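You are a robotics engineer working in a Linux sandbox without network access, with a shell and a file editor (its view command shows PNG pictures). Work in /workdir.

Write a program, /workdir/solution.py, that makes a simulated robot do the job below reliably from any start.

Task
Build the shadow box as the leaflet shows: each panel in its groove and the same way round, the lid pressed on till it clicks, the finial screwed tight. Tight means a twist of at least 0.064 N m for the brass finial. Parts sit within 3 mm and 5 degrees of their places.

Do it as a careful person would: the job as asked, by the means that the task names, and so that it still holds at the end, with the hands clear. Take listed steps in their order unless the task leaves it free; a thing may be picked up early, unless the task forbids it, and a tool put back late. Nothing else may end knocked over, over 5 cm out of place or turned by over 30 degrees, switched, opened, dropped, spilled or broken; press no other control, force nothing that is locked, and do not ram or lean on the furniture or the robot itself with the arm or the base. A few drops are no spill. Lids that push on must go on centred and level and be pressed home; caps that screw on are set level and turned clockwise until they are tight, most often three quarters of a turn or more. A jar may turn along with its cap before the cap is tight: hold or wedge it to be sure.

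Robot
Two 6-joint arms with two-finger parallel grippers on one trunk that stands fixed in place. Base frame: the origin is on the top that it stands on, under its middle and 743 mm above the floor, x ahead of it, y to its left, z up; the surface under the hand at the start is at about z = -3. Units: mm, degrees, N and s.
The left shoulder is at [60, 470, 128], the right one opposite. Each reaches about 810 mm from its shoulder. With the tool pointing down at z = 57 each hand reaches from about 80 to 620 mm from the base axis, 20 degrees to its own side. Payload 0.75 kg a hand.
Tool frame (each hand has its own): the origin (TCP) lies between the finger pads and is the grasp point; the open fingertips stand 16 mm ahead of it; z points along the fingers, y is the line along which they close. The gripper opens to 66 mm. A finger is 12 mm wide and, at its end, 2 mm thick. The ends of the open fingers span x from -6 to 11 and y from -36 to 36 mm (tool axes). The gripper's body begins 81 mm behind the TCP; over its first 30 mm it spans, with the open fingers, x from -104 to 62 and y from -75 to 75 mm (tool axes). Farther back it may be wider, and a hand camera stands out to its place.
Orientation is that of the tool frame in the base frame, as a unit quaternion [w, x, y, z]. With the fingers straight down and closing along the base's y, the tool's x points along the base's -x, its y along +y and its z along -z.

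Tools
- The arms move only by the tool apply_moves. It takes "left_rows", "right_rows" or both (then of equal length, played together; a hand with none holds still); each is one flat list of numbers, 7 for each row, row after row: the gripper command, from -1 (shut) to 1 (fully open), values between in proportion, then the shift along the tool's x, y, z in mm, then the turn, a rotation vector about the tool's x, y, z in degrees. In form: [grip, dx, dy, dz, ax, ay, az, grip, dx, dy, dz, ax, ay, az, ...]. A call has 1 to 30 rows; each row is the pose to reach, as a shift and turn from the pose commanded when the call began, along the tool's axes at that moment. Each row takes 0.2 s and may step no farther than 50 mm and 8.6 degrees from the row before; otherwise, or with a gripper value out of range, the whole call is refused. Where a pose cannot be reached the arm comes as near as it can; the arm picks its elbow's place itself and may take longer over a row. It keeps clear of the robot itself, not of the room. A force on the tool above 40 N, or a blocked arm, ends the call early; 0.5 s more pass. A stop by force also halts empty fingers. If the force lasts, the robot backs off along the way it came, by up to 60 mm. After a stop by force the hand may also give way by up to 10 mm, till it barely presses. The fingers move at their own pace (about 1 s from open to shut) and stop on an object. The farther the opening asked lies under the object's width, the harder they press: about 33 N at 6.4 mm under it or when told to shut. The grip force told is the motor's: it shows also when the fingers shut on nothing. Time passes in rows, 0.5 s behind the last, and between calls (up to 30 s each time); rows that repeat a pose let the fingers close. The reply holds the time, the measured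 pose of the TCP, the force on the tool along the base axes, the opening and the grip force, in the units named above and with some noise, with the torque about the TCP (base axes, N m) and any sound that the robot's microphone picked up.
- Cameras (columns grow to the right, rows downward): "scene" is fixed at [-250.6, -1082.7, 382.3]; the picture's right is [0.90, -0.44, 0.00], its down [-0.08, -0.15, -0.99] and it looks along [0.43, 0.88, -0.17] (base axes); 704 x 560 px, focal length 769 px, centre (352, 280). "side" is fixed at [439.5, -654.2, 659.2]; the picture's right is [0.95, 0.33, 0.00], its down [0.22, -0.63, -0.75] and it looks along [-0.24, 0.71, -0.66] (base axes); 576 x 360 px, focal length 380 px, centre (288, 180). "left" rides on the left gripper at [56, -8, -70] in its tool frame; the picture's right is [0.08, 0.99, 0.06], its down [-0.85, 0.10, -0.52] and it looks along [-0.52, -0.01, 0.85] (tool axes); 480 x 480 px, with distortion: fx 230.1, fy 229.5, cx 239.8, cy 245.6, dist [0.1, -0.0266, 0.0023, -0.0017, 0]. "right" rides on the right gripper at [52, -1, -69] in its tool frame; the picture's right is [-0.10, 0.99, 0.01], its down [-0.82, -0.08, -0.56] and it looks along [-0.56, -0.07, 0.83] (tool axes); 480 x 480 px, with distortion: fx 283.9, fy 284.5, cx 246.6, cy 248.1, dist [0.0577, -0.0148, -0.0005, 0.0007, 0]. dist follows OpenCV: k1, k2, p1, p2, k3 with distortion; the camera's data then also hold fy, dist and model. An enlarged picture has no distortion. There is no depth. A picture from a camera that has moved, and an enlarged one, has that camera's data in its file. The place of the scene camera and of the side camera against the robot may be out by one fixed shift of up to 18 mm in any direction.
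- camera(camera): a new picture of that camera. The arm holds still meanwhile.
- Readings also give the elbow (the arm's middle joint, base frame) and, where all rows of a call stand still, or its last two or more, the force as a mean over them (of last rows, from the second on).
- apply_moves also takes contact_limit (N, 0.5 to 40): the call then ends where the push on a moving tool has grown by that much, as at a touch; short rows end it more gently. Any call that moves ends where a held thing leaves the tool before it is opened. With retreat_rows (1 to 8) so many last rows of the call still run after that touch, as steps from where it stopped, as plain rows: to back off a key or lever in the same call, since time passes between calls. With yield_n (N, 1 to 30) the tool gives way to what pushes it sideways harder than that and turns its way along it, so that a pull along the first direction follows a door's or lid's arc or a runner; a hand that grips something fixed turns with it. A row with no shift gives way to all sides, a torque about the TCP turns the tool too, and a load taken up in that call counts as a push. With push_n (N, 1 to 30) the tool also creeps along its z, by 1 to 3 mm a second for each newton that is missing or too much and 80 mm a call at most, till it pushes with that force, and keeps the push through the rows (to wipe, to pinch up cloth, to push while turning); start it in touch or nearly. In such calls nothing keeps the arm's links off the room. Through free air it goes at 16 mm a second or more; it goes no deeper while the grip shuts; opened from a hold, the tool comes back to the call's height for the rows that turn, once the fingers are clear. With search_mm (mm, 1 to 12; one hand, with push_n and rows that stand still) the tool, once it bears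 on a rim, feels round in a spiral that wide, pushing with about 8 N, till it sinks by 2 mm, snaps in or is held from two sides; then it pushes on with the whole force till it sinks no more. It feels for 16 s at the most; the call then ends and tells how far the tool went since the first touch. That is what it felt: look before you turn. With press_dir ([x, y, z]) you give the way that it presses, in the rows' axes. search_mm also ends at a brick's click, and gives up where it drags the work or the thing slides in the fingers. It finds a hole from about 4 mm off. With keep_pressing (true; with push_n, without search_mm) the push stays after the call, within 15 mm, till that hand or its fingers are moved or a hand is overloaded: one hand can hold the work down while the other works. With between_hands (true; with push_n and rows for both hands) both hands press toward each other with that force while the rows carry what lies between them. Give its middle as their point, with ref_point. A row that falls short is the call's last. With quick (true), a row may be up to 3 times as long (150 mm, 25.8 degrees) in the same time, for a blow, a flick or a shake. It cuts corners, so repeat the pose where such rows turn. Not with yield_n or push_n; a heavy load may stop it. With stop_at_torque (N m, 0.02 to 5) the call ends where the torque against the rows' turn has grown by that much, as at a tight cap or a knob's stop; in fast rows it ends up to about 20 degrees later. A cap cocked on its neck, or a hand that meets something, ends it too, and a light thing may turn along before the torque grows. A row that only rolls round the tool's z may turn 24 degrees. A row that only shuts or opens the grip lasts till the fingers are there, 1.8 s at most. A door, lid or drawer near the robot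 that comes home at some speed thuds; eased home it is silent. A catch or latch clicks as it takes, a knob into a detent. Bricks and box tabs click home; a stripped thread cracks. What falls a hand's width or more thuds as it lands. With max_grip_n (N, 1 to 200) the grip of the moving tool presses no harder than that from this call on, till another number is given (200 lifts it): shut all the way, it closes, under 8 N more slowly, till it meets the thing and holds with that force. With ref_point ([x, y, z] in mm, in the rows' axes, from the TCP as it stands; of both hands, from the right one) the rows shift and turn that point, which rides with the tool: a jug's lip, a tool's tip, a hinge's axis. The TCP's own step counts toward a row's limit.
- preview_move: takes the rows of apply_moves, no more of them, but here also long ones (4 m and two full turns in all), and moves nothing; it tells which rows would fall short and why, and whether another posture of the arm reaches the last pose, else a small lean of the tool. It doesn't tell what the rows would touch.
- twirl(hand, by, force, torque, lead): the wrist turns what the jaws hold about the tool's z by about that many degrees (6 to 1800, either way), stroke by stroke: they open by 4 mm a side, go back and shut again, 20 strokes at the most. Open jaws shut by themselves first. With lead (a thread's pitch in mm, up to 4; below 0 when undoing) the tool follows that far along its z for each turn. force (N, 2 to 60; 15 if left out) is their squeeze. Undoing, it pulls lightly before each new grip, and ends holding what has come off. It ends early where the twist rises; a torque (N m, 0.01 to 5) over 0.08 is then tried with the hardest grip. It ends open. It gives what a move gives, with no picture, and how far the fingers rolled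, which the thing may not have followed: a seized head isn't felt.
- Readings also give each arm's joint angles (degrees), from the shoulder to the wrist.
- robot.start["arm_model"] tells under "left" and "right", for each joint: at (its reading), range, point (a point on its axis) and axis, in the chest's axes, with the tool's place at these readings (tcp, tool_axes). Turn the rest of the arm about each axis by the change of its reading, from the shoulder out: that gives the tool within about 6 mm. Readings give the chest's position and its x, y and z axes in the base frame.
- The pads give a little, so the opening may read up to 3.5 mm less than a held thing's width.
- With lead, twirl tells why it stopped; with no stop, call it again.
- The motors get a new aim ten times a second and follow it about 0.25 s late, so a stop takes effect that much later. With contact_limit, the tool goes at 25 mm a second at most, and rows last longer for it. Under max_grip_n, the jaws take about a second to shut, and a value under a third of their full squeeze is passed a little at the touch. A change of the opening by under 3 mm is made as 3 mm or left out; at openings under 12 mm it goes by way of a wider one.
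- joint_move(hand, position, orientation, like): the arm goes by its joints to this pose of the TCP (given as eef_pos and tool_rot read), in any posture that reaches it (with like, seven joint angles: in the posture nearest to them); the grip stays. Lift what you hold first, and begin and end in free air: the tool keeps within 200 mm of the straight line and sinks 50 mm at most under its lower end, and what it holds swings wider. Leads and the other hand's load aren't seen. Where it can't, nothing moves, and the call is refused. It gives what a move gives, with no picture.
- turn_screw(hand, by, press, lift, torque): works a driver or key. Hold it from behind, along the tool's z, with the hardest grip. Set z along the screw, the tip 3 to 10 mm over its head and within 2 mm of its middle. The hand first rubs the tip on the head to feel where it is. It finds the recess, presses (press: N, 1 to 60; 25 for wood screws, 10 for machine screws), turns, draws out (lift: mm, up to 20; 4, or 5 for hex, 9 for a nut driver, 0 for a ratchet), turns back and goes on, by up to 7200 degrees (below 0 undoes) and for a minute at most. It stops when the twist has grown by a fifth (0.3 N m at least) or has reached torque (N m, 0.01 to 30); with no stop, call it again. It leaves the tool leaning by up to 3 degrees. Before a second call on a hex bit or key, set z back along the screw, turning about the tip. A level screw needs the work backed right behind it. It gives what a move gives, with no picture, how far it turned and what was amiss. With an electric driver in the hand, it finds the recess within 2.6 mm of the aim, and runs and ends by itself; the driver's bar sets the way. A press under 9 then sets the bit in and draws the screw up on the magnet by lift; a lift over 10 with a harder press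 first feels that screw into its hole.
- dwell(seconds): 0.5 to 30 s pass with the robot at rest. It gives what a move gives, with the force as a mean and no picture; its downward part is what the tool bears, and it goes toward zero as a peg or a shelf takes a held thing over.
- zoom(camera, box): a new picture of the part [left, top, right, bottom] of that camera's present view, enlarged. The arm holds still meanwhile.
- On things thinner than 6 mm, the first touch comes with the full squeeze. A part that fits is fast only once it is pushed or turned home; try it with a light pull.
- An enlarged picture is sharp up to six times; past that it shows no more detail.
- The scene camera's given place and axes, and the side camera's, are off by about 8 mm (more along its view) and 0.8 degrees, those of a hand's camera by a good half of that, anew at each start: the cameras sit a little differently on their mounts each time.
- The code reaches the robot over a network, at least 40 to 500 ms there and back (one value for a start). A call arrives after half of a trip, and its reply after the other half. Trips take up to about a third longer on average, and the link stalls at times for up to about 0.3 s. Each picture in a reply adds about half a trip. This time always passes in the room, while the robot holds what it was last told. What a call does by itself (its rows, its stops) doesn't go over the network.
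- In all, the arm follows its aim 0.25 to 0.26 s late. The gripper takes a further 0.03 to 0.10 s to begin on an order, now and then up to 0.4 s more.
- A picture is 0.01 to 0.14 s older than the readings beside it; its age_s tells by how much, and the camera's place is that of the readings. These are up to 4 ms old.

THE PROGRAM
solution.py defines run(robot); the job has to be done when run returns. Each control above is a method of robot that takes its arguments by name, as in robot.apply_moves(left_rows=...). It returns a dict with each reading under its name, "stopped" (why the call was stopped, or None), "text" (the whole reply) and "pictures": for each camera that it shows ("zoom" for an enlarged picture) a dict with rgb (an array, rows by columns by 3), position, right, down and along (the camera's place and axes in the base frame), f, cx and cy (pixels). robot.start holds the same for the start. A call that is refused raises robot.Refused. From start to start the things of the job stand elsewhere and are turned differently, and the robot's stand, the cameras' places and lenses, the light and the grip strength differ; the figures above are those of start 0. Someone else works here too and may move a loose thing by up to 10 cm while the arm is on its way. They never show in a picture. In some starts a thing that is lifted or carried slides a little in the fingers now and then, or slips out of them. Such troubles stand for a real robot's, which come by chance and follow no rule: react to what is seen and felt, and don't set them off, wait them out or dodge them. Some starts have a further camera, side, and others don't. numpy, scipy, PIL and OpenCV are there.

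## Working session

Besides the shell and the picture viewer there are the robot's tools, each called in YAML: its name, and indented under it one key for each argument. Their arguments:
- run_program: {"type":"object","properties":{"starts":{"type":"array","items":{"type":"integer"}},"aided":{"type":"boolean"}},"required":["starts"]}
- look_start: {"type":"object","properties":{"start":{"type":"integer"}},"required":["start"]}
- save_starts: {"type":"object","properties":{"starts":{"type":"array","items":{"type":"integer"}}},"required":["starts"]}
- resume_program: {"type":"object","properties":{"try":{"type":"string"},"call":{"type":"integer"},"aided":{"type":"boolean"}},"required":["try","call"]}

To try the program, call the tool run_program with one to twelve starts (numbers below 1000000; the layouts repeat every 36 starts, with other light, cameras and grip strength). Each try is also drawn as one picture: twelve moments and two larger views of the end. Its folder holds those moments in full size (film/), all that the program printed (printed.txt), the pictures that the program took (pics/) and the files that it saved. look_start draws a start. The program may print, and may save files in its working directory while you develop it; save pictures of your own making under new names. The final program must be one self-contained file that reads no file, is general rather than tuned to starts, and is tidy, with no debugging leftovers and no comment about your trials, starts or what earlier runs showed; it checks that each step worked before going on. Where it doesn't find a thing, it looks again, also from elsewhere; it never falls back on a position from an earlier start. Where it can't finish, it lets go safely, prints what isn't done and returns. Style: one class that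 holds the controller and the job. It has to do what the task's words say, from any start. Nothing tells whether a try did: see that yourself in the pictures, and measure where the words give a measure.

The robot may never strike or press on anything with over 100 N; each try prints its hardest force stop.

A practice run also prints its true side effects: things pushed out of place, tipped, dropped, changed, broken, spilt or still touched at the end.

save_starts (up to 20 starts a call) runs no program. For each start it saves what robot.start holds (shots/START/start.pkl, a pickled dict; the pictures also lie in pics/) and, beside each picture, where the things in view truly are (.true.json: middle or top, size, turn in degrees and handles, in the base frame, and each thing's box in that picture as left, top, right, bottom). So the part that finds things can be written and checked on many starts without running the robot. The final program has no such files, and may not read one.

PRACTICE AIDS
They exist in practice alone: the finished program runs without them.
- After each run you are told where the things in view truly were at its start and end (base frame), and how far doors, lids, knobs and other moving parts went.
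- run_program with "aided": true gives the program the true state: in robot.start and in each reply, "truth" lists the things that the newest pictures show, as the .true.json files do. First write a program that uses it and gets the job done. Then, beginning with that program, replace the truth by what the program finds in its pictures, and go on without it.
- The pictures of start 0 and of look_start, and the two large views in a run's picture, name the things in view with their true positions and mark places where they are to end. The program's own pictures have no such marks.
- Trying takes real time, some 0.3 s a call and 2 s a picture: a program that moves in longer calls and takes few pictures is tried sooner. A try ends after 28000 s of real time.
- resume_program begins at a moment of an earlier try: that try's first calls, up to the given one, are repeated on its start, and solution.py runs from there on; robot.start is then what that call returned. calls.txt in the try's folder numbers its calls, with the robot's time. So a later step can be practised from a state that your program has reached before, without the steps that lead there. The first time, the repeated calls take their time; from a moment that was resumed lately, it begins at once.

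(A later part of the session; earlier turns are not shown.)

run_program:
  starts: [277,278]

```text
start 277: the program ran to its end; ended at 1461 s after 679 calls; force stops 0; side effects: none; picture: runs/078_start277/film.png
truly, at the start (base frame, mm): grooved case middle [278.0, 66.0, 56.0], turned 37.0 degrees; sky panel middle [383.0, -227.0, 53.0], turned 67.0 degrees; hills panel middle [306.0, -194.0, 53.0], turned 67.0 degrees; village panel middle [421.0, 304.0, 53.0], turned 90.0 degrees; forest panel middle [345.0, -211.0, 53.0], turned 67.0 degrees; stag panel middle [317.0, 303.0, 53.0], turned 91.0 degrees; clear pane middle [369.0, 303.0, 53.0], turned 91.0 degrees; gabled lid middle [175.0, -235.0, 37.0], turned 43.0 degrees; brass finial middle [171.0, 351.0, 7.0], turned 60.0 degrees; shadow box leaflet middle [558.0, 15.0, 129.0], turned -92.0 degrees; panel board middle [302.0, -192.0, 5.0], turned -113.0 degrees; slotted board middle [343.0, 303.0, 5.0], turned -90.0 degrees
truly, at the end (base frame, mm): grooved case middle [179.0, 1.0, 56.0], turned -180.0 degrees; sky panel middle [180.0, -27.0, 63.0], turned -180.0 degrees; hills panel middle [180.0, -16.0, 63.0], turned -180.0 degrees; village panel middle [179.0, -5.0, 63.0], turned -180.0 degrees; forest panel middle [180.0, 7.0, 63.0], turned -180.0 degrees; stag panel middle [179.0, 19.0, 63.0], turned -180.0 degrees; clear pane middle [179.0, 30.0, 63.0], turned -180.0 degrees; gabled lid middle [179.0, 1.0, 136.0], turned 0.0 degrees; brass finial middle [179.0, 1.0, 172.0], turned 104.0 degrees; slotted board middle [341.0, 304.0, 5.0], turned -89.0 degrees; panel board middle [302.0, -192.0, 5.0], turned -113.0 degrees
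The shadow box is built.

start 278: the program ran to its end; ended at 2593 s after 1077 calls; force stops 0; side effects: none; picture: runs/078_start278/film.png
truly, at the start (base frame, mm): grooved case middle [198.0, -26.0, 51.0], turned 165.0 degrees; sky panel middle [130.0, 216.0, 48.0], turned -77.0 degrees; hills panel middle [203.0, 233.0, 48.0], turned -77.0 degrees; village panel middle [151.0, -219.0, 48.0], turned -106.0 degrees; forest panel middle [240.0, -245.0, 48.0], turned -106.0 degrees; stag panel middle [166.0, 224.0, 48.0], turned -77.0 degrees; clear pane middle [196.0, -232.0, 48.0], turned -106.0 degrees; gabled lid middle [263.0, 240.0, 38.0], turned -82.0 degrees; brass finial middle [61.0, 272.0, 8.0], turned 41.0 degrees; shadow box leaflet middle [459.0, 62.0, 131.0], turned -78.0 degrees; slotted board middle [218.0, -239.0, 6.0], turned 74.0 degrees; panel board middle [207.0, 234.0, 6.0], turned 103.0 degrees
truly, at the end (base frame, mm): grooved case middle [197.0, 19.0, 51.0], turned 1.0 degrees; sky panel middle [196.0, 44.0, 57.0], turned 1.0 degrees; hills panel middle [197.0, 34.0, 57.0], turned 1.0 degrees; village panel middle [197.0, 24.0, 57.0], turned 1.0 degrees; forest panel middle [197.0, 14.0, 57.0], turned 1.0 degrees; stag panel middle [197.0, 3.0, 57.0], turned 1.0 degrees; clear pane middle [198.0, -7.0, 57.0], turned -179.0 degrees; gabled lid middle [197.0, 19.0, 123.0], turned 1.0 degrees; brass finial middle [197.0, 19.0, 154.0], turned 81.0 degrees; slotted board middle [216.0, -242.0, 6.0], turned 74.0 degrees; panel board middle [206.0, 236.0, 6.0], turned 102.0 degrees; shadow box leaflet middle [459.0, 62.0, 131.0], turned -78.0 degrees
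find the parts: the forest panel does not show in a slot
fit the stag panel: out of reach for the left arm
set the finial on: stopped in row 7 (left hand): the held thing left the tool; the commanded pose is now the measured one
screw the finial tight: the finial is not where it should be
screw the finial tight: stopped in row 5 (left hand): the held thing left the tool; the commanded pose is now the measured one
The shadow box is built.
```

View /workdir/runs/078_start278/film.png

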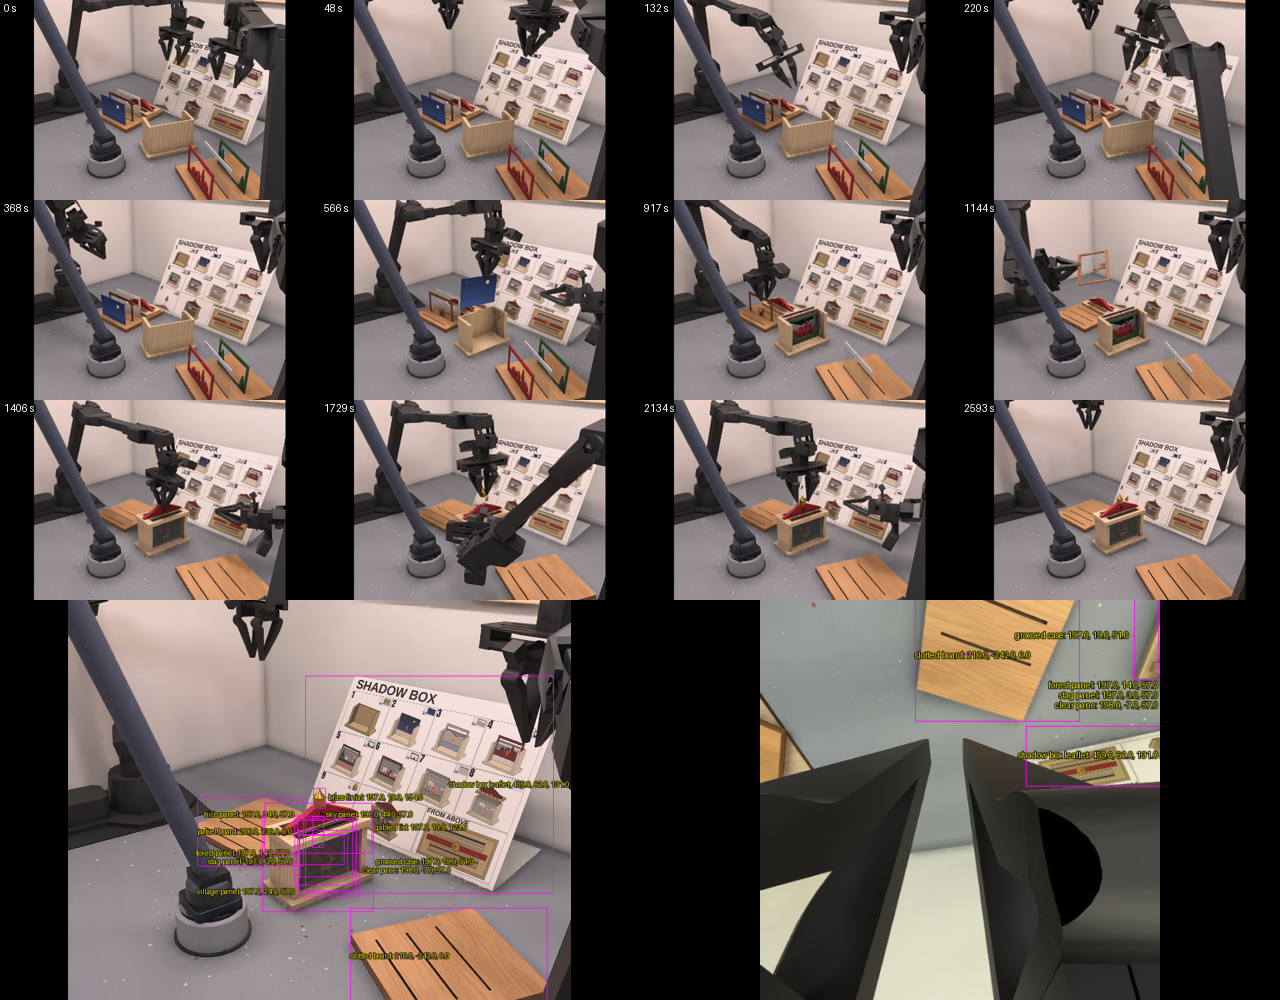

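View /workdir/runs/078_start277/film.png

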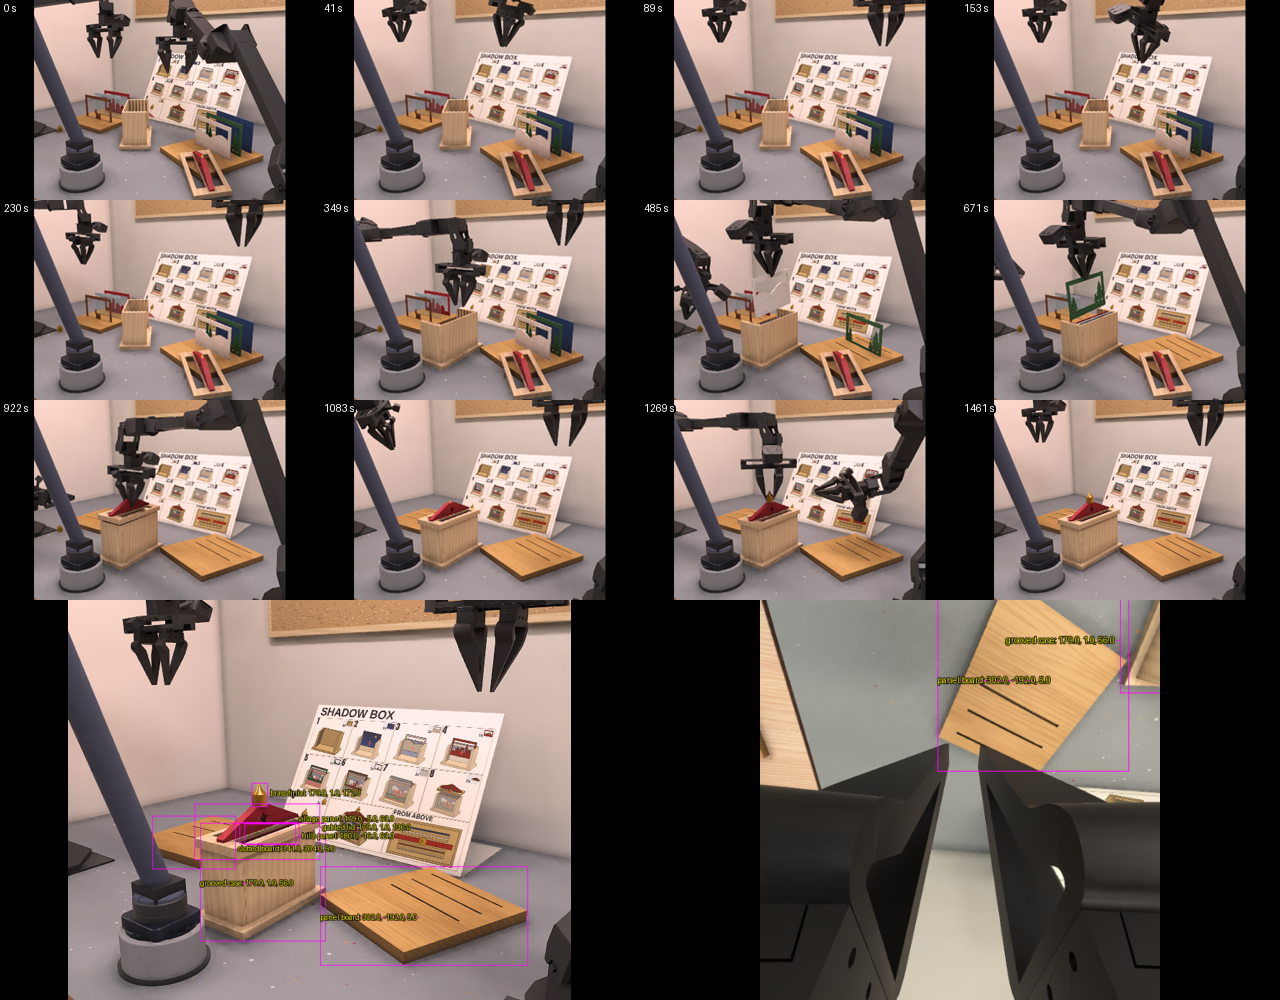

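run_program:
  starts: [279,280,281,282,283,284,285,286,287,288]

```text
start 279: the program ran to its end; ended at 2418 s after 1054 calls; force stops 3, the hardest at 49 N; side effects: none; picture: runs/079_start279/film.png
truly, at the start (base frame, mm): grooved case middle [242.0, 0.0, 49.0], turned -90.0 degrees; sky panel middle [292.0, 249.0, 46.0], turned 101.0 degrees; hills panel middle [213.0, 233.0, 46.0], turned 101.0 degrees; village panel middle [311.0, -249.0, 46.0], turned 85.0 degrees; forest panel middle [252.0, 241.0, 46.0], turned 101.0 degrees; stag panel middle [211.0, -241.0, 46.0], turned 85.0 degrees; clear pane middle [261.0, -245.0, 46.0], turned 85.0 degrees; gabled lid middle [119.0, -216.0, 32.0], turned -58.0 degrees; brass finial middle [167.0, 348.0, 2.0], turned 45.0 degrees; shadow box leaflet middle [480.0, -84.0, 124.0], turned -92.0 degrees; slotted board middle [236.0, -243.0, 0.0], turned -95.0 degrees; panel board middle [208.0, 232.0, 0.0], turned -79.0 degrees
truly, at the end (base frame, mm): grooved case middle [199.0, 6.0, 49.0], turned 1.0 degrees; sky panel middle [199.0, 34.0, 55.0], turned 1.0 degrees; hills panel middle [200.0, 23.0, 55.0], turned 1.0 degrees; village panel middle [200.0, 12.0, 55.0], turned 1.0 degrees; forest panel middle [200.0, 1.0, 55.0], turned 1.0 degrees; stag panel middle [199.0, -10.0, 55.0], turned 1.0 degrees; clear pane middle [200.0, -21.0, 55.0], turned -179.0 degrees; gabled lid middle [199.0, 6.0, 125.0], turned -179.0 degrees; brass finial middle [199.0, 6.0, 159.0], turned 149.0 degrees; slotted board middle [236.0, -244.0, 0.0], turned -95.0 degrees; panel board middle [206.0, 235.0, 0.0], turned -78.0 degrees; shadow box leaflet middle [480.0, -84.0, 124.0], turned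 -92.0 degrees
bring the case within reach: the case is not between the fingers
fit the forest panel: stopped in row 7 (left hand): the held thing left the tool; the commanded pose is now the measured one
set the finial on: stopped in row 3 (left hand): the force on the tool passed its limit at 49 N (the readings are from after the stop); the commanded pose is now the measured one
set the finial on: the left hand has met something
set the finial on: stopped in row 3 (left hand): the force on the tool passed its limit at 47 N (the readings are from after the stop); the commanded pose is now the measured one
set the finial on: the left hand has met something
set the finial on: stopped in row 3 (left hand): the force on the tool passed its limit at 43 N (the readings are from after the stop); the commanded pose is now the measured one
set the finial on: the left hand has met something
The shadow box is built.

start 280: the program ran to its end; ended at 1641 s after 712 calls; force stops 0; side effects: none; picture: runs/079_start280/film.png
truly, at the start (base frame, mm): grooved case middle [210.0, 29.0, 49.0], turned 179.0 degrees; sky panel middle [335.0, 319.0, 46.0], turned 97.0 degrees; hills panel middle [255.0, 309.0, 46.0], turned 97.0 degrees; village panel middle [244.0, -241.0, 46.0], turned 88.0 degrees; forest panel middle [295.0, 314.0, 46.0], turned 97.0 degrees; stag panel middle [143.0, -237.0, 46.0], turned 88.0 degrees; clear pane middle [193.0, -239.0, 46.0], turned 88.0 degrees; gabled lid middle [175.0, 296.0, 35.0], turned -81.0 degrees; brass finial middle [90.0, 316.0, 2.0], turned 30.0 degrees; panel board middle [250.0, 308.0, 0.0], turned -83.0 degrees; tree board middle [260.0, -753.0, -1.0], turned -92.0 degrees; slotted board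 middle [168.0, -238.0, 0.0], turned -92.0 degrees; shadow box leaflet middle [446.0, -101.0, 124.0], turned -99.0 degrees
truly, at the end (base frame, mm): grooved case middle [197.0, 7.0, 49.0], turned 1.0 degrees; sky panel middle [196.0, 34.0, 56.0], turned 1.0 degrees; hills panel middle [197.0, 23.0, 56.0], turned 1.0 degrees; village panel middle [196.0, 12.0, 56.0], turned 1.0 degrees; forest panel middle [197.0, 1.0, 56.0], turned 1.0 degrees; stag panel middle [197.0, -10.0, 56.0], turned 1.0 degrees; clear pane middle [197.0, -21.0, 56.0], turned 1.0 degrees; gabled lid middle [197.0, 7.0, 127.0], turned 1.0 degrees; brass finial middle [197.0, 7.0, 161.0], turned -84.0 degrees; panel board middle [249.0, 308.0, 0.0], turned -83.0 degrees; slotted board middle [168.0, -239.0, 0.0], turned -92.0 degrees; shadow box leaflet middle [446.0, -101.0, 124.0], turned -99.0 degrees
The shadow box is built.

start 281: the program ran to its end; ended at 1402 s after 689 calls; force stops 0; side effects: none; picture: runs/079_start281/film.png
truly, at the start (base frame, mm): grooved case middle [295.0, 73.0, 55.0], turned 159.0 degrees; sky panel middle [231.0, -285.0, 52.0], turned 57.0 degrees; hills panel middle [344.0, 252.0, 52.0], turned -105.0 degrees; village panel middle [264.0, 274.0, 52.0], turned 75.0 degrees; forest panel middle [188.0, -257.0, 52.0], turned -123.0 degrees; stag panel middle [304.0, 263.0, 52.0], turned -106.0 degrees; clear pane middle [145.0, -229.0, 52.0], turned -123.0 degrees; gabled lid middle [406.0, 234.0, 40.0], turned -105.0 degrees; brass finial middle [202.0, 299.0, 6.0], turned -162.0 degrees; shadow box leaflet middle [543.0, -92.0, 129.0], turned -106.0 degrees; panel board middle [349.0, 250.0, 5.0], turned 75.0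 degrees; slotted board middle [210.0, -271.0, 5.0], turned 57.0 degrees
truly, at the end (base frame, mm): grooved case middle [165.0, -13.0, 55.0], turned -179.0 degrees; sky panel middle [165.0, -41.0, 62.0], turned -179.0 degrees; hills panel middle [165.0, -30.0, 62.0], turned -179.0 degrees; village panel middle [166.0, -18.0, 62.0], turned -179.0 degrees; forest panel middle [165.0, -8.0, 62.0], turned -179.0 degrees; stag panel middle [164.0, 4.0, 62.0], turned -179.0 degrees; clear pane middle [165.0, 15.0, 62.0], turned -179.0 degrees; gabled lid middle [165.0, -13.0, 135.0], turned 1.0 degrees; brass finial middle [163.0, 403.0, 6.0], turned 146.0 degrees; slotted board middle [209.0, -272.0, 5.0], turned 57.0 degrees; panel board middle [348.0, 251.0, 5.0], turned 75.0 degrees; shadow box leaflet middle [543.0, -92.0, 129.0], turned -106.0 degrees
set the finial on: stopped in row 10 (left hand): the held thing left the tool; the commanded pose is now the measured one
set the finial on: there is no hold on the finial
set the finial on: there is no hold on the finial
set the finial on: there is no hold on the finial
set the finial on: there is no hold on the finial
set the finial on: there is no hold on the finial
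set the finial on: there is no hold on the finial
set the finial on: there is no hold on the finial
set the finial on: there is no hold on the finial
set the finial on: there is no hold on the finial
Not done: set the finial on, screw the finial tight

start 282: the program ran to its end; ended at 1632 s after 798 calls; force stops 0; side effects: none; picture: runs/079_start282/film.png
truly, at the start (base frame, mm): grooved case middle [269.0, 58.0, 52.0], turned 158.0 degrees; sky panel middle [289.0, -293.0, 49.0], turned 80.0 degrees; hills panel middle [215.0, -280.0, 49.0], turned 80.0 degrees; village panel middle [382.0, 231.0, 49.0], turned 81.0 degrees; forest panel middle [252.0, -286.0, 49.0], turned 80.0 degrees; stag panel middle [290.0, 245.0, 49.0], turned 81.0 degrees; clear pane middle [336.0, 238.0, 49.0], turned 81.0 degrees; gabled lid middle [158.0, -269.0, 38.0], turned 80.0 degrees; brass finial middle [169.0, 327.0, 8.0], turned 137.0 degrees; shadow box leaflet middle [499.0, -75.0, 131.0], turned -102.0 degrees; slotted board middle [313.0, 242.0, 6.0], turned -99.0 degrees; panel board middle [211.0, -279.0, 6.0], turned -100.0 degrees
truly, at the end (base frame, mm): grooved case middle [197.0, -1.0, 52.0], turned 179.0 degrees; sky panel middle [197.0, -27.0, 58.0], turned 179.0 degrees; hills panel middle [197.0, -16.0, 58.0], turned 179.0 degrees; village panel middle [197.0, -6.0, 58.0], turned 179.0 degrees; forest panel middle [197.0, 5.0, 58.0], turned 179.0 degrees; stag panel middle [197.0, 14.0, 58.0], turned 179.0 degrees; clear pane middle [198.0, 25.0, 58.0], turned 179.0 degrees; gabled lid middle [197.0, -1.0, 123.0], turned -1.0 degrees; brass finial middle [197.0, -1.0, 155.0], turned -114.0 degrees; panel board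 middle [210.0, -280.0, 6.0], turned -101.0 degrees; slotted board middle [305.0, 246.0, 6.0], turned -98.0 degrees; shadow box leaflet middle [499.0, -75.0, 131.0], turned -102.0 degrees
fit the stag panel: stopped in row 16 (left hand): the held thing left the tool; the commanded pose is now the measured one
The shadow box is built.

start 283: the program ran to its end; ended at 2117 s after 1096 calls; force stops 0; side effects: none; picture: runs/079_start283/film.png
truly, at the start (base frame, mm): grooved case middle [289.0, 42.0, 53.0], turned -89.0 degrees; sky panel middle [396.0, -225.0, 50.0], turned 97.0 degrees; hills panel middle [316.0, -235.0, 50.0], turned 97.0 degrees; village panel middle [252.0, 256.0, 50.0], turned 106.0 degrees; forest panel middle [356.0, -230.0, 50.0], turned 97.0 degrees; stag panel middle [350.0, 285.0, 50.0], turned 106.0 degrees; clear pane middle [301.0, 270.0, 50.0], turned 106.0 degrees; gabled lid middle [205.0, -291.0, 35.0], turned -100.0 degrees; brass finial middle [90.0, 249.0, 4.0], turned 128.0 degrees; panel board middle [311.0, -236.0, 3.0], turned -83.0 degrees; shadow box leaflet middle [547.0, -2.0, 127.0], turned -82.0 degrees; slotted board middle [277.0, 263.0, 3.0], turned -74.0 degrees
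truly, at the end (base frame, mm): grooved case middle [199.0, 11.0, 53.0], turned -179.0 degrees; sky panel middle [199.0, -17.0, 59.0], turned -179.0 degrees; hills panel middle [199.0, -6.0, 59.0], turned -179.0 degrees; village panel middle [199.0, 6.0, 59.0], turned -179.0 degrees; forest panel middle [198.0, 17.0, 59.0], turned -179.0 degrees; stag panel middle [198.0, 28.0, 59.0], turned -179.0 degrees; clear pane middle [198.0, 39.0, 59.0], turned -179.0 degrees; gabled lid middle [199.0, 11.0, 131.0], turned -179.0 degrees; brass finial middle [199.0, 11.0, 165.0], turned 19.0 degrees; slotted board middle [274.0, 265.0, 3.0], turned -73.0 degrees; panel board middle [310.0, -236.0, 3.0], turned -83.0 degrees
screw the finial tight: the finial does not get tight
The shadow box is built.

start 284: the program ran to its end; ended at 1623 s after 776 calls; force stops 0; side effects: none; picture: runs/079_start284/film.png
truly, at the start (base frame, mm): grooved case middle [347.0, 71.0, 50.0], turned 35.0 degrees; sky panel middle [352.0, 345.0, 46.0], turned -79.0 degrees; hills panel middle [303.0, 336.0, 47.0], turned 100.0 degrees; village panel middle [438.0, -180.0, 46.0], turned 93.0 degrees; forest panel middle [398.0, -182.0, 46.0], turned 93.0 degrees; stag panel middle [401.0, 354.0, 47.0], turned 100.0 degrees; clear pane middle [478.0, -178.0, 46.0], turned -87.0 degrees; gabled lid middle [272.0, -240.0, 27.0], turned -71.0 degrees; brass finial middle [170.0, 324.0, 3.0], turned -159.0 degrees; slotted board middle [327.0, 340.0, 1.0], turned -80.0 degrees; panel board middle [393.0, -182.0, 1.0], turned -87.0 degrees; shadow box leaflet middle [610.0, -3.0, 125.0], turned -87.0 degrees
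truly, at the end (base frame, mm): grooved case middle [190.0, 19.0, 50.0], turned 2.0 degrees; sky panel middle [189.0, 46.0, 56.0], turned 2.0 degrees; hills panel middle [190.0, 35.0, 56.0], turned 2.0 degrees; village panel middle [190.0, 24.0, 56.0], turned 2.0 degrees; forest panel middle [191.0, 13.0, 56.0], turned 3.0 degrees; stag panel middle [191.0, 2.0, 56.0], turned 2.0 degrees; clear pane middle [191.0, -9.0, 56.0], turned -178.0 degrees; gabled lid middle [190.0, 19.0, 126.0], turned -178.0 degrees; brass finial middle [190.0, 19.0, 160.0], turned 97.0 degrees; slotted board middle [321.0, 341.0, 1.0], turned -79.0 degrees; panel board middle [393.0, -182.0, 1.0], turned -87.0 degrees
find the case: the case was not seen well enough
fit the sky panel: the sky panel did not enter its groove
The shadow box is built.

start 285: the program ran to its end; ended at 1654 s after 785 calls; force stops 0; side effects: none; picture: runs/079_start285/film.png
truly, at the start (base frame, mm): grooved case middle [257.0, 3.0, 47.0], turned -82.0 degrees; sky panel middle [359.0, 247.0, 44.0], turned -102.0 degrees; hills panel middle [173.0, -233.0, 44.0], turned 68.0 degrees; village panel middle [405.0, 236.0, 44.0], turned 78.0 degrees; forest panel middle [313.0, 257.0, 44.0], turned -102.0 degrees; stag panel middle [208.0, -246.0, 44.0], turned -111.0 degrees; clear pane middle [243.0, -260.0, 44.0], turned -111.0 degrees; gabled lid middle [41.0, -275.0, 28.0], turned -107.0 degrees; brass finial middle [175.0, 332.0, 3.0], turned -35.0 degrees; slotted board middle [336.0, 252.0, 1.0], turned -102.0 degrees; shadow box leaflet middle [489.0, -27.0, 126.0], turned -103.0 degrees; panel board middle [169.0, -231.0, 1.0], turned -112.0 degrees
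truly, at the end (base frame, mm): grooved case middle [202.0, -4.0, 47.0], turned -3.0 degrees; sky panel middle [203.0, 22.0, 53.0], turned -3.0 degrees; hills panel middle [204.0, 12.0, 53.0], turned -3.0 degrees; village panel middle [202.0, 2.0, 53.0], turned -3.0 degrees; forest panel middle [202.0, -9.0, 53.0], turned -3.0 degrees; stag panel middle [202.0, -19.0, 53.0], turned -3.0 degrees; clear pane middle [202.0, -29.0, 53.0], turned 177.0 degrees; gabled lid middle [202.0, -4.0, 120.0], turned 178.0 degrees; brass finial middle [173.0, 410.0, 2.0], turned 28.0 degrees; slotted board middle [332.0, 253.0, 1.0], turned -102.0 degrees; panel board middle [169.0, -232.0, 1.0], turned -112.0 degrees; shadow box leaflet middle [489.0, -27.0, 126.0], turned -103.0 degrees
fit the village panel: stopped in row 12 (left hand): the held thing left the tool; the commanded pose is now the measured one
set the finial on: the finial is no longer where it was
set the finial on: there is no hold on the finial
set the finial on: there is no hold on the finial
set the finial on: there is no hold on the finial
set the finial on: there is no hold on the finial
set the finial on: there is no hold on the finial
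set the finial on: there is no hold on the finial
set the finial on: there is no hold on the finial
set the finial on: there is no hold on the finial
set the finial on: there is no hold on the finial
Not done: set the finial on, screw the finial tight

start 286: the program ran to its end; ended at 1447 s after 694 calls; force stops 0; side effects: none; picture: runs/079_start286/film.png
truly, at the start (base frame, mm): grooved case middle [246.0, 12.0, 57.0], turned 126.0 degrees; sky panel middle [274.0, -297.0, 53.0], turned 69.0 degrees; hills panel middle [250.0, 248.0, 53.0], turned 77.0 degrees; village panel middle [347.0, 226.0, 53.0], turned 78.0 degrees; forest panel middle [237.0, -283.0, 53.0], turned 69.0 degrees; stag panel middle [200.0, -269.0, 53.0], turned 69.0 degrees; clear pane middle [298.0, 237.0, 53.0], turned 78.0 degrees; gabled lid middle [87.0, -197.0, 39.0], turned 122.0 degrees; brass finial middle [207.0, 322.0, 25.0], turned -111.0 degrees; shadow box leaflet middle [472.0, -47.0, 133.0], turned -100.0 degrees; slotted board middle [274.0, 243.0, 8.0], turned -102.0 degrees; panel board middle [196.0, -267.0, 8.0], turned -111.0 degrees
truly, at the end (base frame, mm): grooved case middle [191.0, 10.0, 57.0], turned 180.0 degrees; sky panel middle [191.0, -17.0, 63.0], turned 180.0 degrees; hills panel middle [191.0, -6.0, 63.0], turned 180.0 degrees; village panel middle [191.0, 5.0, 63.0], turned 180.0 degrees; forest panel middle [191.0, 15.0, 63.0], turned 180.0 degrees; stag panel middle [191.0, 26.0, 63.0], turned 180.0 degrees; clear pane middle [191.0, 37.0, 63.0], turned 180.0 degrees; gabled lid middle [191.0, 10.0, 133.0], turned 0.0 degrees; brass finial middle [191.0, 10.0, 166.0], turned 90.0 degrees; slotted board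 middle [272.0, 240.0, 8.0], turned -101.0 degrees; panel board middle [195.0, -268.0, 8.0], turned -111.0 degrees; shadow box leaflet middle [472.0, -47.0, 133.0], turned -100.0 degrees
The shadow box is built.

start 287: the program ran to its end; ended at 1867 s after 881 calls; force stops 0; side effects: none; picture: runs/079_start287/film.png
truly, at the start (base frame, mm): grooved case middle [211.0, 83.0, 52.0], turned 165.0 degrees; sky panel middle [192.0, -277.0, 49.0], turned 68.0 degrees; hills panel middle [122.0, -248.0, 49.0], turned 68.0 degrees; village panel middle [235.0, 235.0, 49.0], turned 75.0 degrees; forest panel middle [157.0, -263.0, 49.0], turned 68.0 degrees; stag panel middle [327.0, 211.0, 49.0], turned 75.0 degrees; clear pane middle [281.0, 223.0, 49.0], turned 75.0 degrees; gabled lid middle [52.0, -207.0, 38.0], turned -105.0 degrees; brass finial middle [131.0, 299.0, 8.0], turned -156.0 degrees; shadow box leaflet middle [444.0, -74.0, 131.0], turned -104.0 degrees; slotted board middle [258.0, 229.0, 6.0], turned -105.0 degrees; panel board middle [117.0, -247.0, 6.0], turned -112.0 degrees
truly, at the end (base frame, mm): grooved case middle [204.0, 2.0, 52.0], turned 180.0 degrees; sky panel middle [204.0, -25.0, 58.0], turned 179.0 degrees; hills panel middle [204.0, -14.0, 58.0], turned 180.0 degrees; village panel middle [205.0, -3.0, 58.0], turned 180.0 degrees; forest panel middle [205.0, 7.0, 58.0], turned 180.0 degrees; stag panel middle [205.0, 17.0, 58.0], turned 180.0 degrees; clear pane middle [205.0, 28.0, 58.0], turned 0.0 degrees; gabled lid middle [204.0, 2.0, 126.0], turned 180.0 degrees; brass finial middle [204.0, 2.0, 158.0], turned -110.0 degrees; slotted board middle [255.0, 232.0, 6.0], turned -105.0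 degrees; panel board middle [117.0, -249.0, 6.0], turned -113.0 degrees; shadow box leaflet middle [444.0, -74.0, 131.0], turned -104.0 degrees
fit the village panel: stopped in row 20 (left hand): the held thing left the tool; the commanded pose is now the measured one
fit the village panel: the village panel is not between the fingers
set the finial on: the finial is no longer where it was
The shadow box is built.

start 288: the program ran to its end; ended at 1618 s after 684 calls; force stops 0; side effects: none; picture: runs/079_start288/film.png
truly, at the start (base frame, mm): grooved case middle [210.0, -29.0, 51.0], turned -51.0 degrees; sky panel middle [403.0, -266.0, 48.0], turned 97.0 degrees; hills panel middle [280.0, 269.0, 48.0], turned -94.0 degrees; village panel middle [375.0, 262.0, 48.0], turned 86.0 degrees; forest panel middle [365.0, -270.0, 48.0], turned 97.0 degrees; stag panel middle [327.0, -275.0, 48.0], turned -83.0 degrees; clear pane middle [328.0, 266.0, 48.0], turned 86.0 degrees; gabled lid middle [275.0, -294.0, 37.0], turned 97.0 degrees; brass finial middle [155.0, 252.0, 6.0], turned 120.0 degrees; shadow box leaflet middle [540.0, 2.0, 129.0], turned -91.0 degrees; slotted board middle [304.0, 267.0, 4.0], turned -94.0 degrees; panel board middle [322.0, -275.0, 4.0], turned -83.0 degrees
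truly, at the end (base frame, mm): grooved case middle [187.0, 1.0, 51.0], turned 179.0 degrees; sky panel middle [186.0, -25.0, 57.0], turned 179.0 degrees; hills panel middle [186.0, -15.0, 57.0], turned 179.0 degrees; village panel middle [187.0, -4.0, 57.0], turned 179.0 degrees; forest panel middle [187.0, 6.0, 57.0], turned 179.0 degrees; stag panel middle [187.0, 17.0, 57.0], turned 179.0 degrees; clear pane middle [187.0, 27.0, 57.0], turned -1.0 degrees; gabled lid middle [187.0, 1.0, 124.0], turned -1.0 degrees; brass finial middle [187.0, 1.0, 156.0], turned -27.0 degrees; slotted board middle [303.0, 268.0, 4.0], turned -94.0 degrees; panel board middle [321.0, -276.0, 4.0], turned -83.0 degrees
The shadow box is built.
```

```bash
cd /workdir && cat src/h_top.py
```

```text
    # ------------------------------------------------------------------------------------ the lid

    def take_lid(self):
        """Gets the lid into a hand by its gable. If it lies overturned, the other hand lifts it by its frame first."""
        lid, size = self.lid, self.scale
        tilt, flip = grid((0, -12, 12, -24, 24), (0, 180))
        holds = ry(tilt) @ rz(flip) @ DOWN @ shift(-2, 0, -8)
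        gable = shift(z=27 * size), 12
        bars = [(shift(z=6 * size) @ rx(90 * side) @ shift(z=37 * size), 12) for side in both(1)]
        bars += [(shift(35 * side, 0, 9 * size) @ rx(180), 18) for side in both(1)]

        def plan(arm, part, width):
            tools = self.where(lid) @ part @ holds
            gaps = np.min([self.ease(arm, t, [lid]) for t in (tools, tools @ shift(z=-80), shift(z=60) @ tools)], 0)
            roll = solve_joints(arm.shoulder, tools)[:, 5]
            cost = self.varied(3 * np.maximum(12 - gaps, 0) + 1e3 * (gaps < -4) + np.abs(tilt) + np.abs(roll) / 60
                               - 4 * width + 10 * (arm is not self.nearest_arm(self.middle(lid))))
            return cost.min(), arm, part @ holds[cost.argmin()], width

        if not self.holder(lid):
            parts = [gable] if lean(self.where(lid)) < 75 else bars
            cost, arm, grasp, width = min([plan(arm, *part) for arm in self.arms for part in parts], key=lambda p: p[0])
            self.dbg('lid hold', cost, arm.name, width)
            if cost > AWKWARD:
                raise RuntimeError('there is no hold on the lid')
            self.pick(arm, lid, grasp, width, 34, 60)
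        if lean(lid.spot.pose @ DOWN) > 60:
            self.hand_over(lid, gable[0] @ holds, np.abs(tilt), gable[1])

    def fit_lid(self):
        """Sets the lid over the case's rim and presses harder and harder till it clicks."""
        case, lid = self.case, self.lid
        self.take_lid()
        arm = self.holder(lid)
        watcher = self.other(arm)
        seats = self.on(case, z=CASE_TOP) @ rz([0, 180])
        flip = rz(180 * np.abs(solve_joints(arm.shoulder, self.tool_for(lid, seats))[:, 5]).argmin())

        def over(height):
            return self.tool_for(lid, self.on(case, z=LID_SEAT + height) @ flip)

        self.travel(arm, over(27))
        self.renew(case, lid)
        for yaw in -35, 35:
            self.measure(self.watch(watcher, 115, yaw, 22, 250, 125), lid, case)
        self.hover(arm, over(11), 35, (0.6, 0.6, 1.5, 0.25))
        self.clicks = 0
        self.slide(arm, over(-1), pace=3)
        for force in 8, 16, 23, 29, 34:
            self.bear_down(arm, force)
            self.dbg('pressed', self.lid_gap(), np.array(self.readings[arm.name + '_wrist_force']))
            if self.clicks:
                break
            if self.lid_gap() > 5:
                raise RuntimeError('the lid did not go over the rim')
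        else:
            raise RuntimeError('the lid does not click')
        lid.seat = 0, 0, LID_SEAT

    def lid_gap(self):
        """How far the lid's highest corner is over its seat."""
        corners = apply(self.placing(self.lid), box(both(CASE_OUTER), both(CASE_DEPTH), [0]))
        return corners[:, 2].max() - self.on(self.case, z=LID_SEAT)[2, 3]

    def check_lid(self):
        """Lets go of the lid, and looks whether it is down all round."""
        arm = self.closest_hand(self.lid)
        if self.held(arm):
            self.relax(arm)
            self.let_go(arm, 30)
        self.renew(self.case, self.lid)
        self.measure(self.watch(self.other(arm), 100, 35 * arm.side, 22, 250, 125), self.lid, self.case)
        self.dbg('seat', self.lid_gap())
        if self.lid_gap() > 3:
            raise RuntimeError('the lid is not down all round')

    # ------------------------------------------------------------------------------------ the finial

    def stand_finial(self):
        """Stands the finial in a free place. The hand takes it leaning toward its point and then leans the other way.

        Where the hand has no room for that, the finial is only laid down where it has, if need be held by its ends.
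        """
        finial = self.finial
        arm = self.nearest_arm(self.middle(finial))
        self.park(self.other(arm))
        pose = self.where(finial)
        lying = lean(pose) > 15
        self.suppose(finial, shift(*pose[:3, 3]) @ rz(heading(pose @ ry(-90))) @ ry(lying * lean(pose)), 1, 1)
        sides = (0, -10, 10, -20, 20) if lying else np.arange(0, 360, 30)

        def holds(slant, roll, sideways=0):
            return rz(sideways) @ ry(-slant) @ rz(roll) @ DOWN @ shift(-4, 0, -8.5)

        def cramped(tools):
            lacks = [weight * (need - self.ease(arm, poses, [finial])) for poses, need, weight in (
                (tools, 0, 3), (tools @ shift(z=-25), 13, 1), (tools @ shift(z=-80), 18, 1),
                (shift(z=45) @ tools, 18, 1))]
            return 20 * np.maximum(np.max(lacks + [lean(tools @ DOWN) - 38], 0), 0)

        def plan(width, along, slants, rolls):
            self.grip(arm, width + 13)
            slant, roll, sideways, back = grid(slants, rolls, sides, (0, 2.5))
            grasps = shift(z=along * self.scale) @ holds(slant, roll, sideways) @ shift(z=-back)
            tools = self.where(finial) @ grasps
            cost = self.varied(np.maximum(slant, 50) + lying * np.abs(sideways) + 5 * along + 15 * back
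                               + cramped(tools) + lean(tools @ DOWN) / 10)
            self.dbg('plan', cost.min(), *[a[cost.argmin()] for a in (slant, roll, sideways, back, cramped(tools))])
            return cost.min(), width, slant[cost.argmin()], grasps[cost.argmin()]

        _, width, slant, grasp = min(plan(2 * FINIAL_RADIUS, 0, np.arange(30 * lying, 121, 6), (0, 180)),
                                     plan(FINIAL_POINT + FINIAL_FOOT, (FINIAL_POINT - FINIAL_FOOT) / 2, 90, (90, 270)))
        self.grip(arm, width + 13)
        if self.ease(arm, self.where(finial)[None] @ grasp, [finial]) < -3:
            raise RuntimeError('there is no hold on the finial')
        tilt = max(slant - 35, 0) if slant < 62 else 90
        height = self.scale * (FINIAL_FOOT * np.cos(np.radians(tilt)) + FINIAL_RADIUS * abs(np.sin(np.radians(tilt))))
        x, y, yaw = grid(np.arange(100, 451, 25), arm.side * np.arange(130, 481, 25), np.arange(0, 360, 30))
        places = shift(x, y, self.table + height) @ rz(yaw)
        tools = places @ ry(tilt) @ grasp
        cost = (cramped(tools) + cramped(places @ (holds(0, 0) if tilt < 90 else ry(90) @ holds(54, 0)))
                + np.maximum(70 - self.room(places[:, :3, 3], [finial]), 0)
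                + np.abs(norm(places[:, :2, 3] - arm.shoulder[:2], axis=1) - 320) / 10
                + np.abs(solve_joints(arm.shoulder, tools)[:, 3]) / 10)
        self.dbg('place', places[cost.argmin()][:3, 3], cost.min())
        self.pick(arm, finial, grasp, width, width + 13, 45)
        self.set_down(arm, places[cost.argmin()] @ ry(tilt))
        self.find(finial)

    def take_finial(self):
        """Lifts the finial from above by its barrel, once it stands with room for the hand."""
        finial, grasps = self.finial, rz(np.arange(0, 360, 20)) @ DOWN @ shift(z=-10)
        for _ in range(5):
            arm, upright = self.nearest_arm(self.middle(finial)), shift(*self.where(finial)[:3, 3])
            tools = upright @ grasps
            gaps = np.array([self.ease(arm, tools @ shift(z=-back), [finial]) for back in (0, 20, 80)])
            free = (gaps.min(0) > -8) & (self.ease(arm, tools, [finial], False) > 6)
            if lean(self.where(finial)) < 15 and free.any():
                break
            self.stand_finial()
        else:
            raise RuntimeError('the finial does not stand')
        self.suppose(finial, upright, 1, 0.1)
        cost = np.abs(solve_joints(arm.shoulder, tools)[:, 5]) / 60 + np.maximum(20 - gaps, 0).sum(0) + 1e3 * ~free
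        self.pick(arm, finial, grasps[self.varied(cost).argmin()], 2 * FINIAL_RADIUS, 34, 45)

    def over_stud(self, arm, height):
        """The upright tool at a height over the gable, rolled back as far as a stroke begins."""
        tool = shift(z=height) @ shift(*self.on(self.lid, z=GABLE_TOP)[:3, 3]) @ DOWN
        return tool @ rz(-STROKE - solve_joints(arm.shoulder, tool)[5])

    def fit_finial(self):
        """Sets the finial on the stud. While it only comes to rest on top of it, it is lifted and aimed anew."""
        lid, finial = self.lid, self.finial
        if not self.holder(finial):
            self.take_finial()
        arm = self.holder(finial)
        watcher = self.other(arm)

        def over(height):
            return self.over_stud(arm, height) @ shift(*-apply(finial.spot.pose, (0, 0, -FINIAL_FOOT * self.scale)))

        self.travel(arm, over(25))
        for _ in range(4):
            self.renew(finial, lid)
            for yaw in -35, 35:
                self.measure(self.watch(watcher, CASE_TOP + 45, yaw * arm.side, 20, 220, 70), lid, finial)
            self.hover(arm, over(10), 18, (0.5, 0.5, 1.5, 9))
            self.dbg('mark', self.finial_foot())
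            self.slide(arm, over(3), pace=2)
            self.bear_down(arm, 6)
            self.dbg('low', self.finial_foot())
            self.renew(finial, lid)
            self.measure(self.snap(watcher, self.on(lid, z=45)[:3, 3], 60), lid, finial)
            self.dbg('mark', self.finial_foot())
            if (np.abs(self.finial_foot()) < (3, 3, (STUD_TOP - GABLE_TOP) * self.scale)).all():
                finial.seat = 0, 0, LID_SEAT + GABLE_TOP + FINIAL_FOOT
                return
            self.relax(arm)
            self.withdraw(arm, 18 * UP)
        raise RuntimeError('the finial did not go onto the stud')

    def finial_foot(self):
        """Where the finial's foot is, from the foot of the stud."""
        return (inv(self.on(self.lid, z=GABLE_TOP)) @ self.on(self.finial, z=-FINIAL_FOOT))[:3, 3]

    def stroke(self, arm):
        """Turns the finial as far as the wrist goes, and tells whether it resisted before that.

        The hand presses the box onto the table meanwhile, so that it can't turn along.
        """
        while arm.aim[5] < STROKE - 10:
            self.bear_down(arm, 9)
            try:
                self.twists.append(self.roll(arm, min(107, STROKE - arm.aim[5]), stop_at_torque=1.5 * TIGHT))
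            except RuntimeError as stop:
                if 'torque' in str(stop):
                    return True
                raise
            self.dbg('rolled', self.twists[-1], np.array(self.readings[arm.name + '_wrist_force']), self.posture(arm).tool[:3, 3])
            if self.twists[-1] > np.median(self.twists) + TIGHT:
                return True
        return False

    def tighten(self, arm):
        """Turns on in small steps while the finial resists, and tells whether it is tight.

        It is if it stops hard, or if the fingers slide round it all the way, at times with well over the twist asked.
        """
        self.bear_down(arm, 9)
        extra = []
        while len(extra) < 4 or len(extra) < 15 and 0.6 * TIGHT < np.mean(extra[-3:]) < 2.8 * TIGHT:
            extra.append(self.roll(arm, 2.5) - np.median(self.twists))
        self.dbg('snug', np.array([0, 0] + extra) * 100, np.array(self.readings[arm.name + '_wrist_force']))
        return np.convolve(extra, [1 / 3] * 3).max() > (1.6 if len(extra) > 10 else 2.8) * TIGHT

    def regrip_finial(self, arm, beside):
        """Centres the open fingers on the stud and shuts them. With beside, they begin on either side of the gable."""
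        lid = self.lid
        roll = beside * ((heading(inv(self.where(lid)) @ self.over_stud(arm, 0)) - 18) % 180)
        self.roll(arm, roll - STROKE - arm.aim[5], 24)
        self.renew(lid)
        self.measure(self.snap(self.other(arm), self.on(lid, z=30)[:3, 3], 100), lid)
        self.hover(arm, self.over_stud(arm, 23) @ rz(roll) @ shift(-1), 10, (0.6, 0.8, 1.5, 9))
        if self.grip(arm, 0) < 13:
            raise RuntimeError('the finial is not between the fingers')

    def screw_finial(self):
        """Turns the finial stroke by stroke till it resists, then tightens it with a new grip, clear of the gable."""
        lid = self.lid
        arm, resisted = self.closest_hand(lid), False
        if not self.held(arm):
            self.grip(arm, 34)
            self.travel(arm, self.over_stud(arm, 70))
            self.renew(lid)
            for yaw in both(35 * arm.side):
                self.measure(self.watch(self.other(arm), CASE_TOP + 45, yaw, 20, 220, 100), lid)
        for _ in range(16):
            if not self.held(arm):
                self.regrip_finial(arm, resisted)
            tight = resisted and self.tighten(arm)
            resisted = tight or self.stroke(arm)
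            self.relax(arm)
            self.let_go(arm, 34, 55 if tight else 10)
            if tight:
                return self.check_finial()
        raise RuntimeError('the finial does not get tight')

    def check_finial(self):
        """Looks whether the finial is down on the gable."""
        lid, finial = self.lid, self.finial
        watcher = self.other(self.closest_hand(lid))
        self.renew(lid)
        self.suppose(finial, self.on(lid, z=GABLE_TOP + FINIAL_FOOT), 2, 2)
        self.measure(self.watch(watcher, CASE_TOP + 45, -35 * watcher.side, 20, 220, 70), lid, finial)
        self.dbg('seat', self.finial_foot())
        if self.finial_foot()[2] > 1 + self.attempt / 4:
            raise RuntimeError('the finial is not down on the gable')
```

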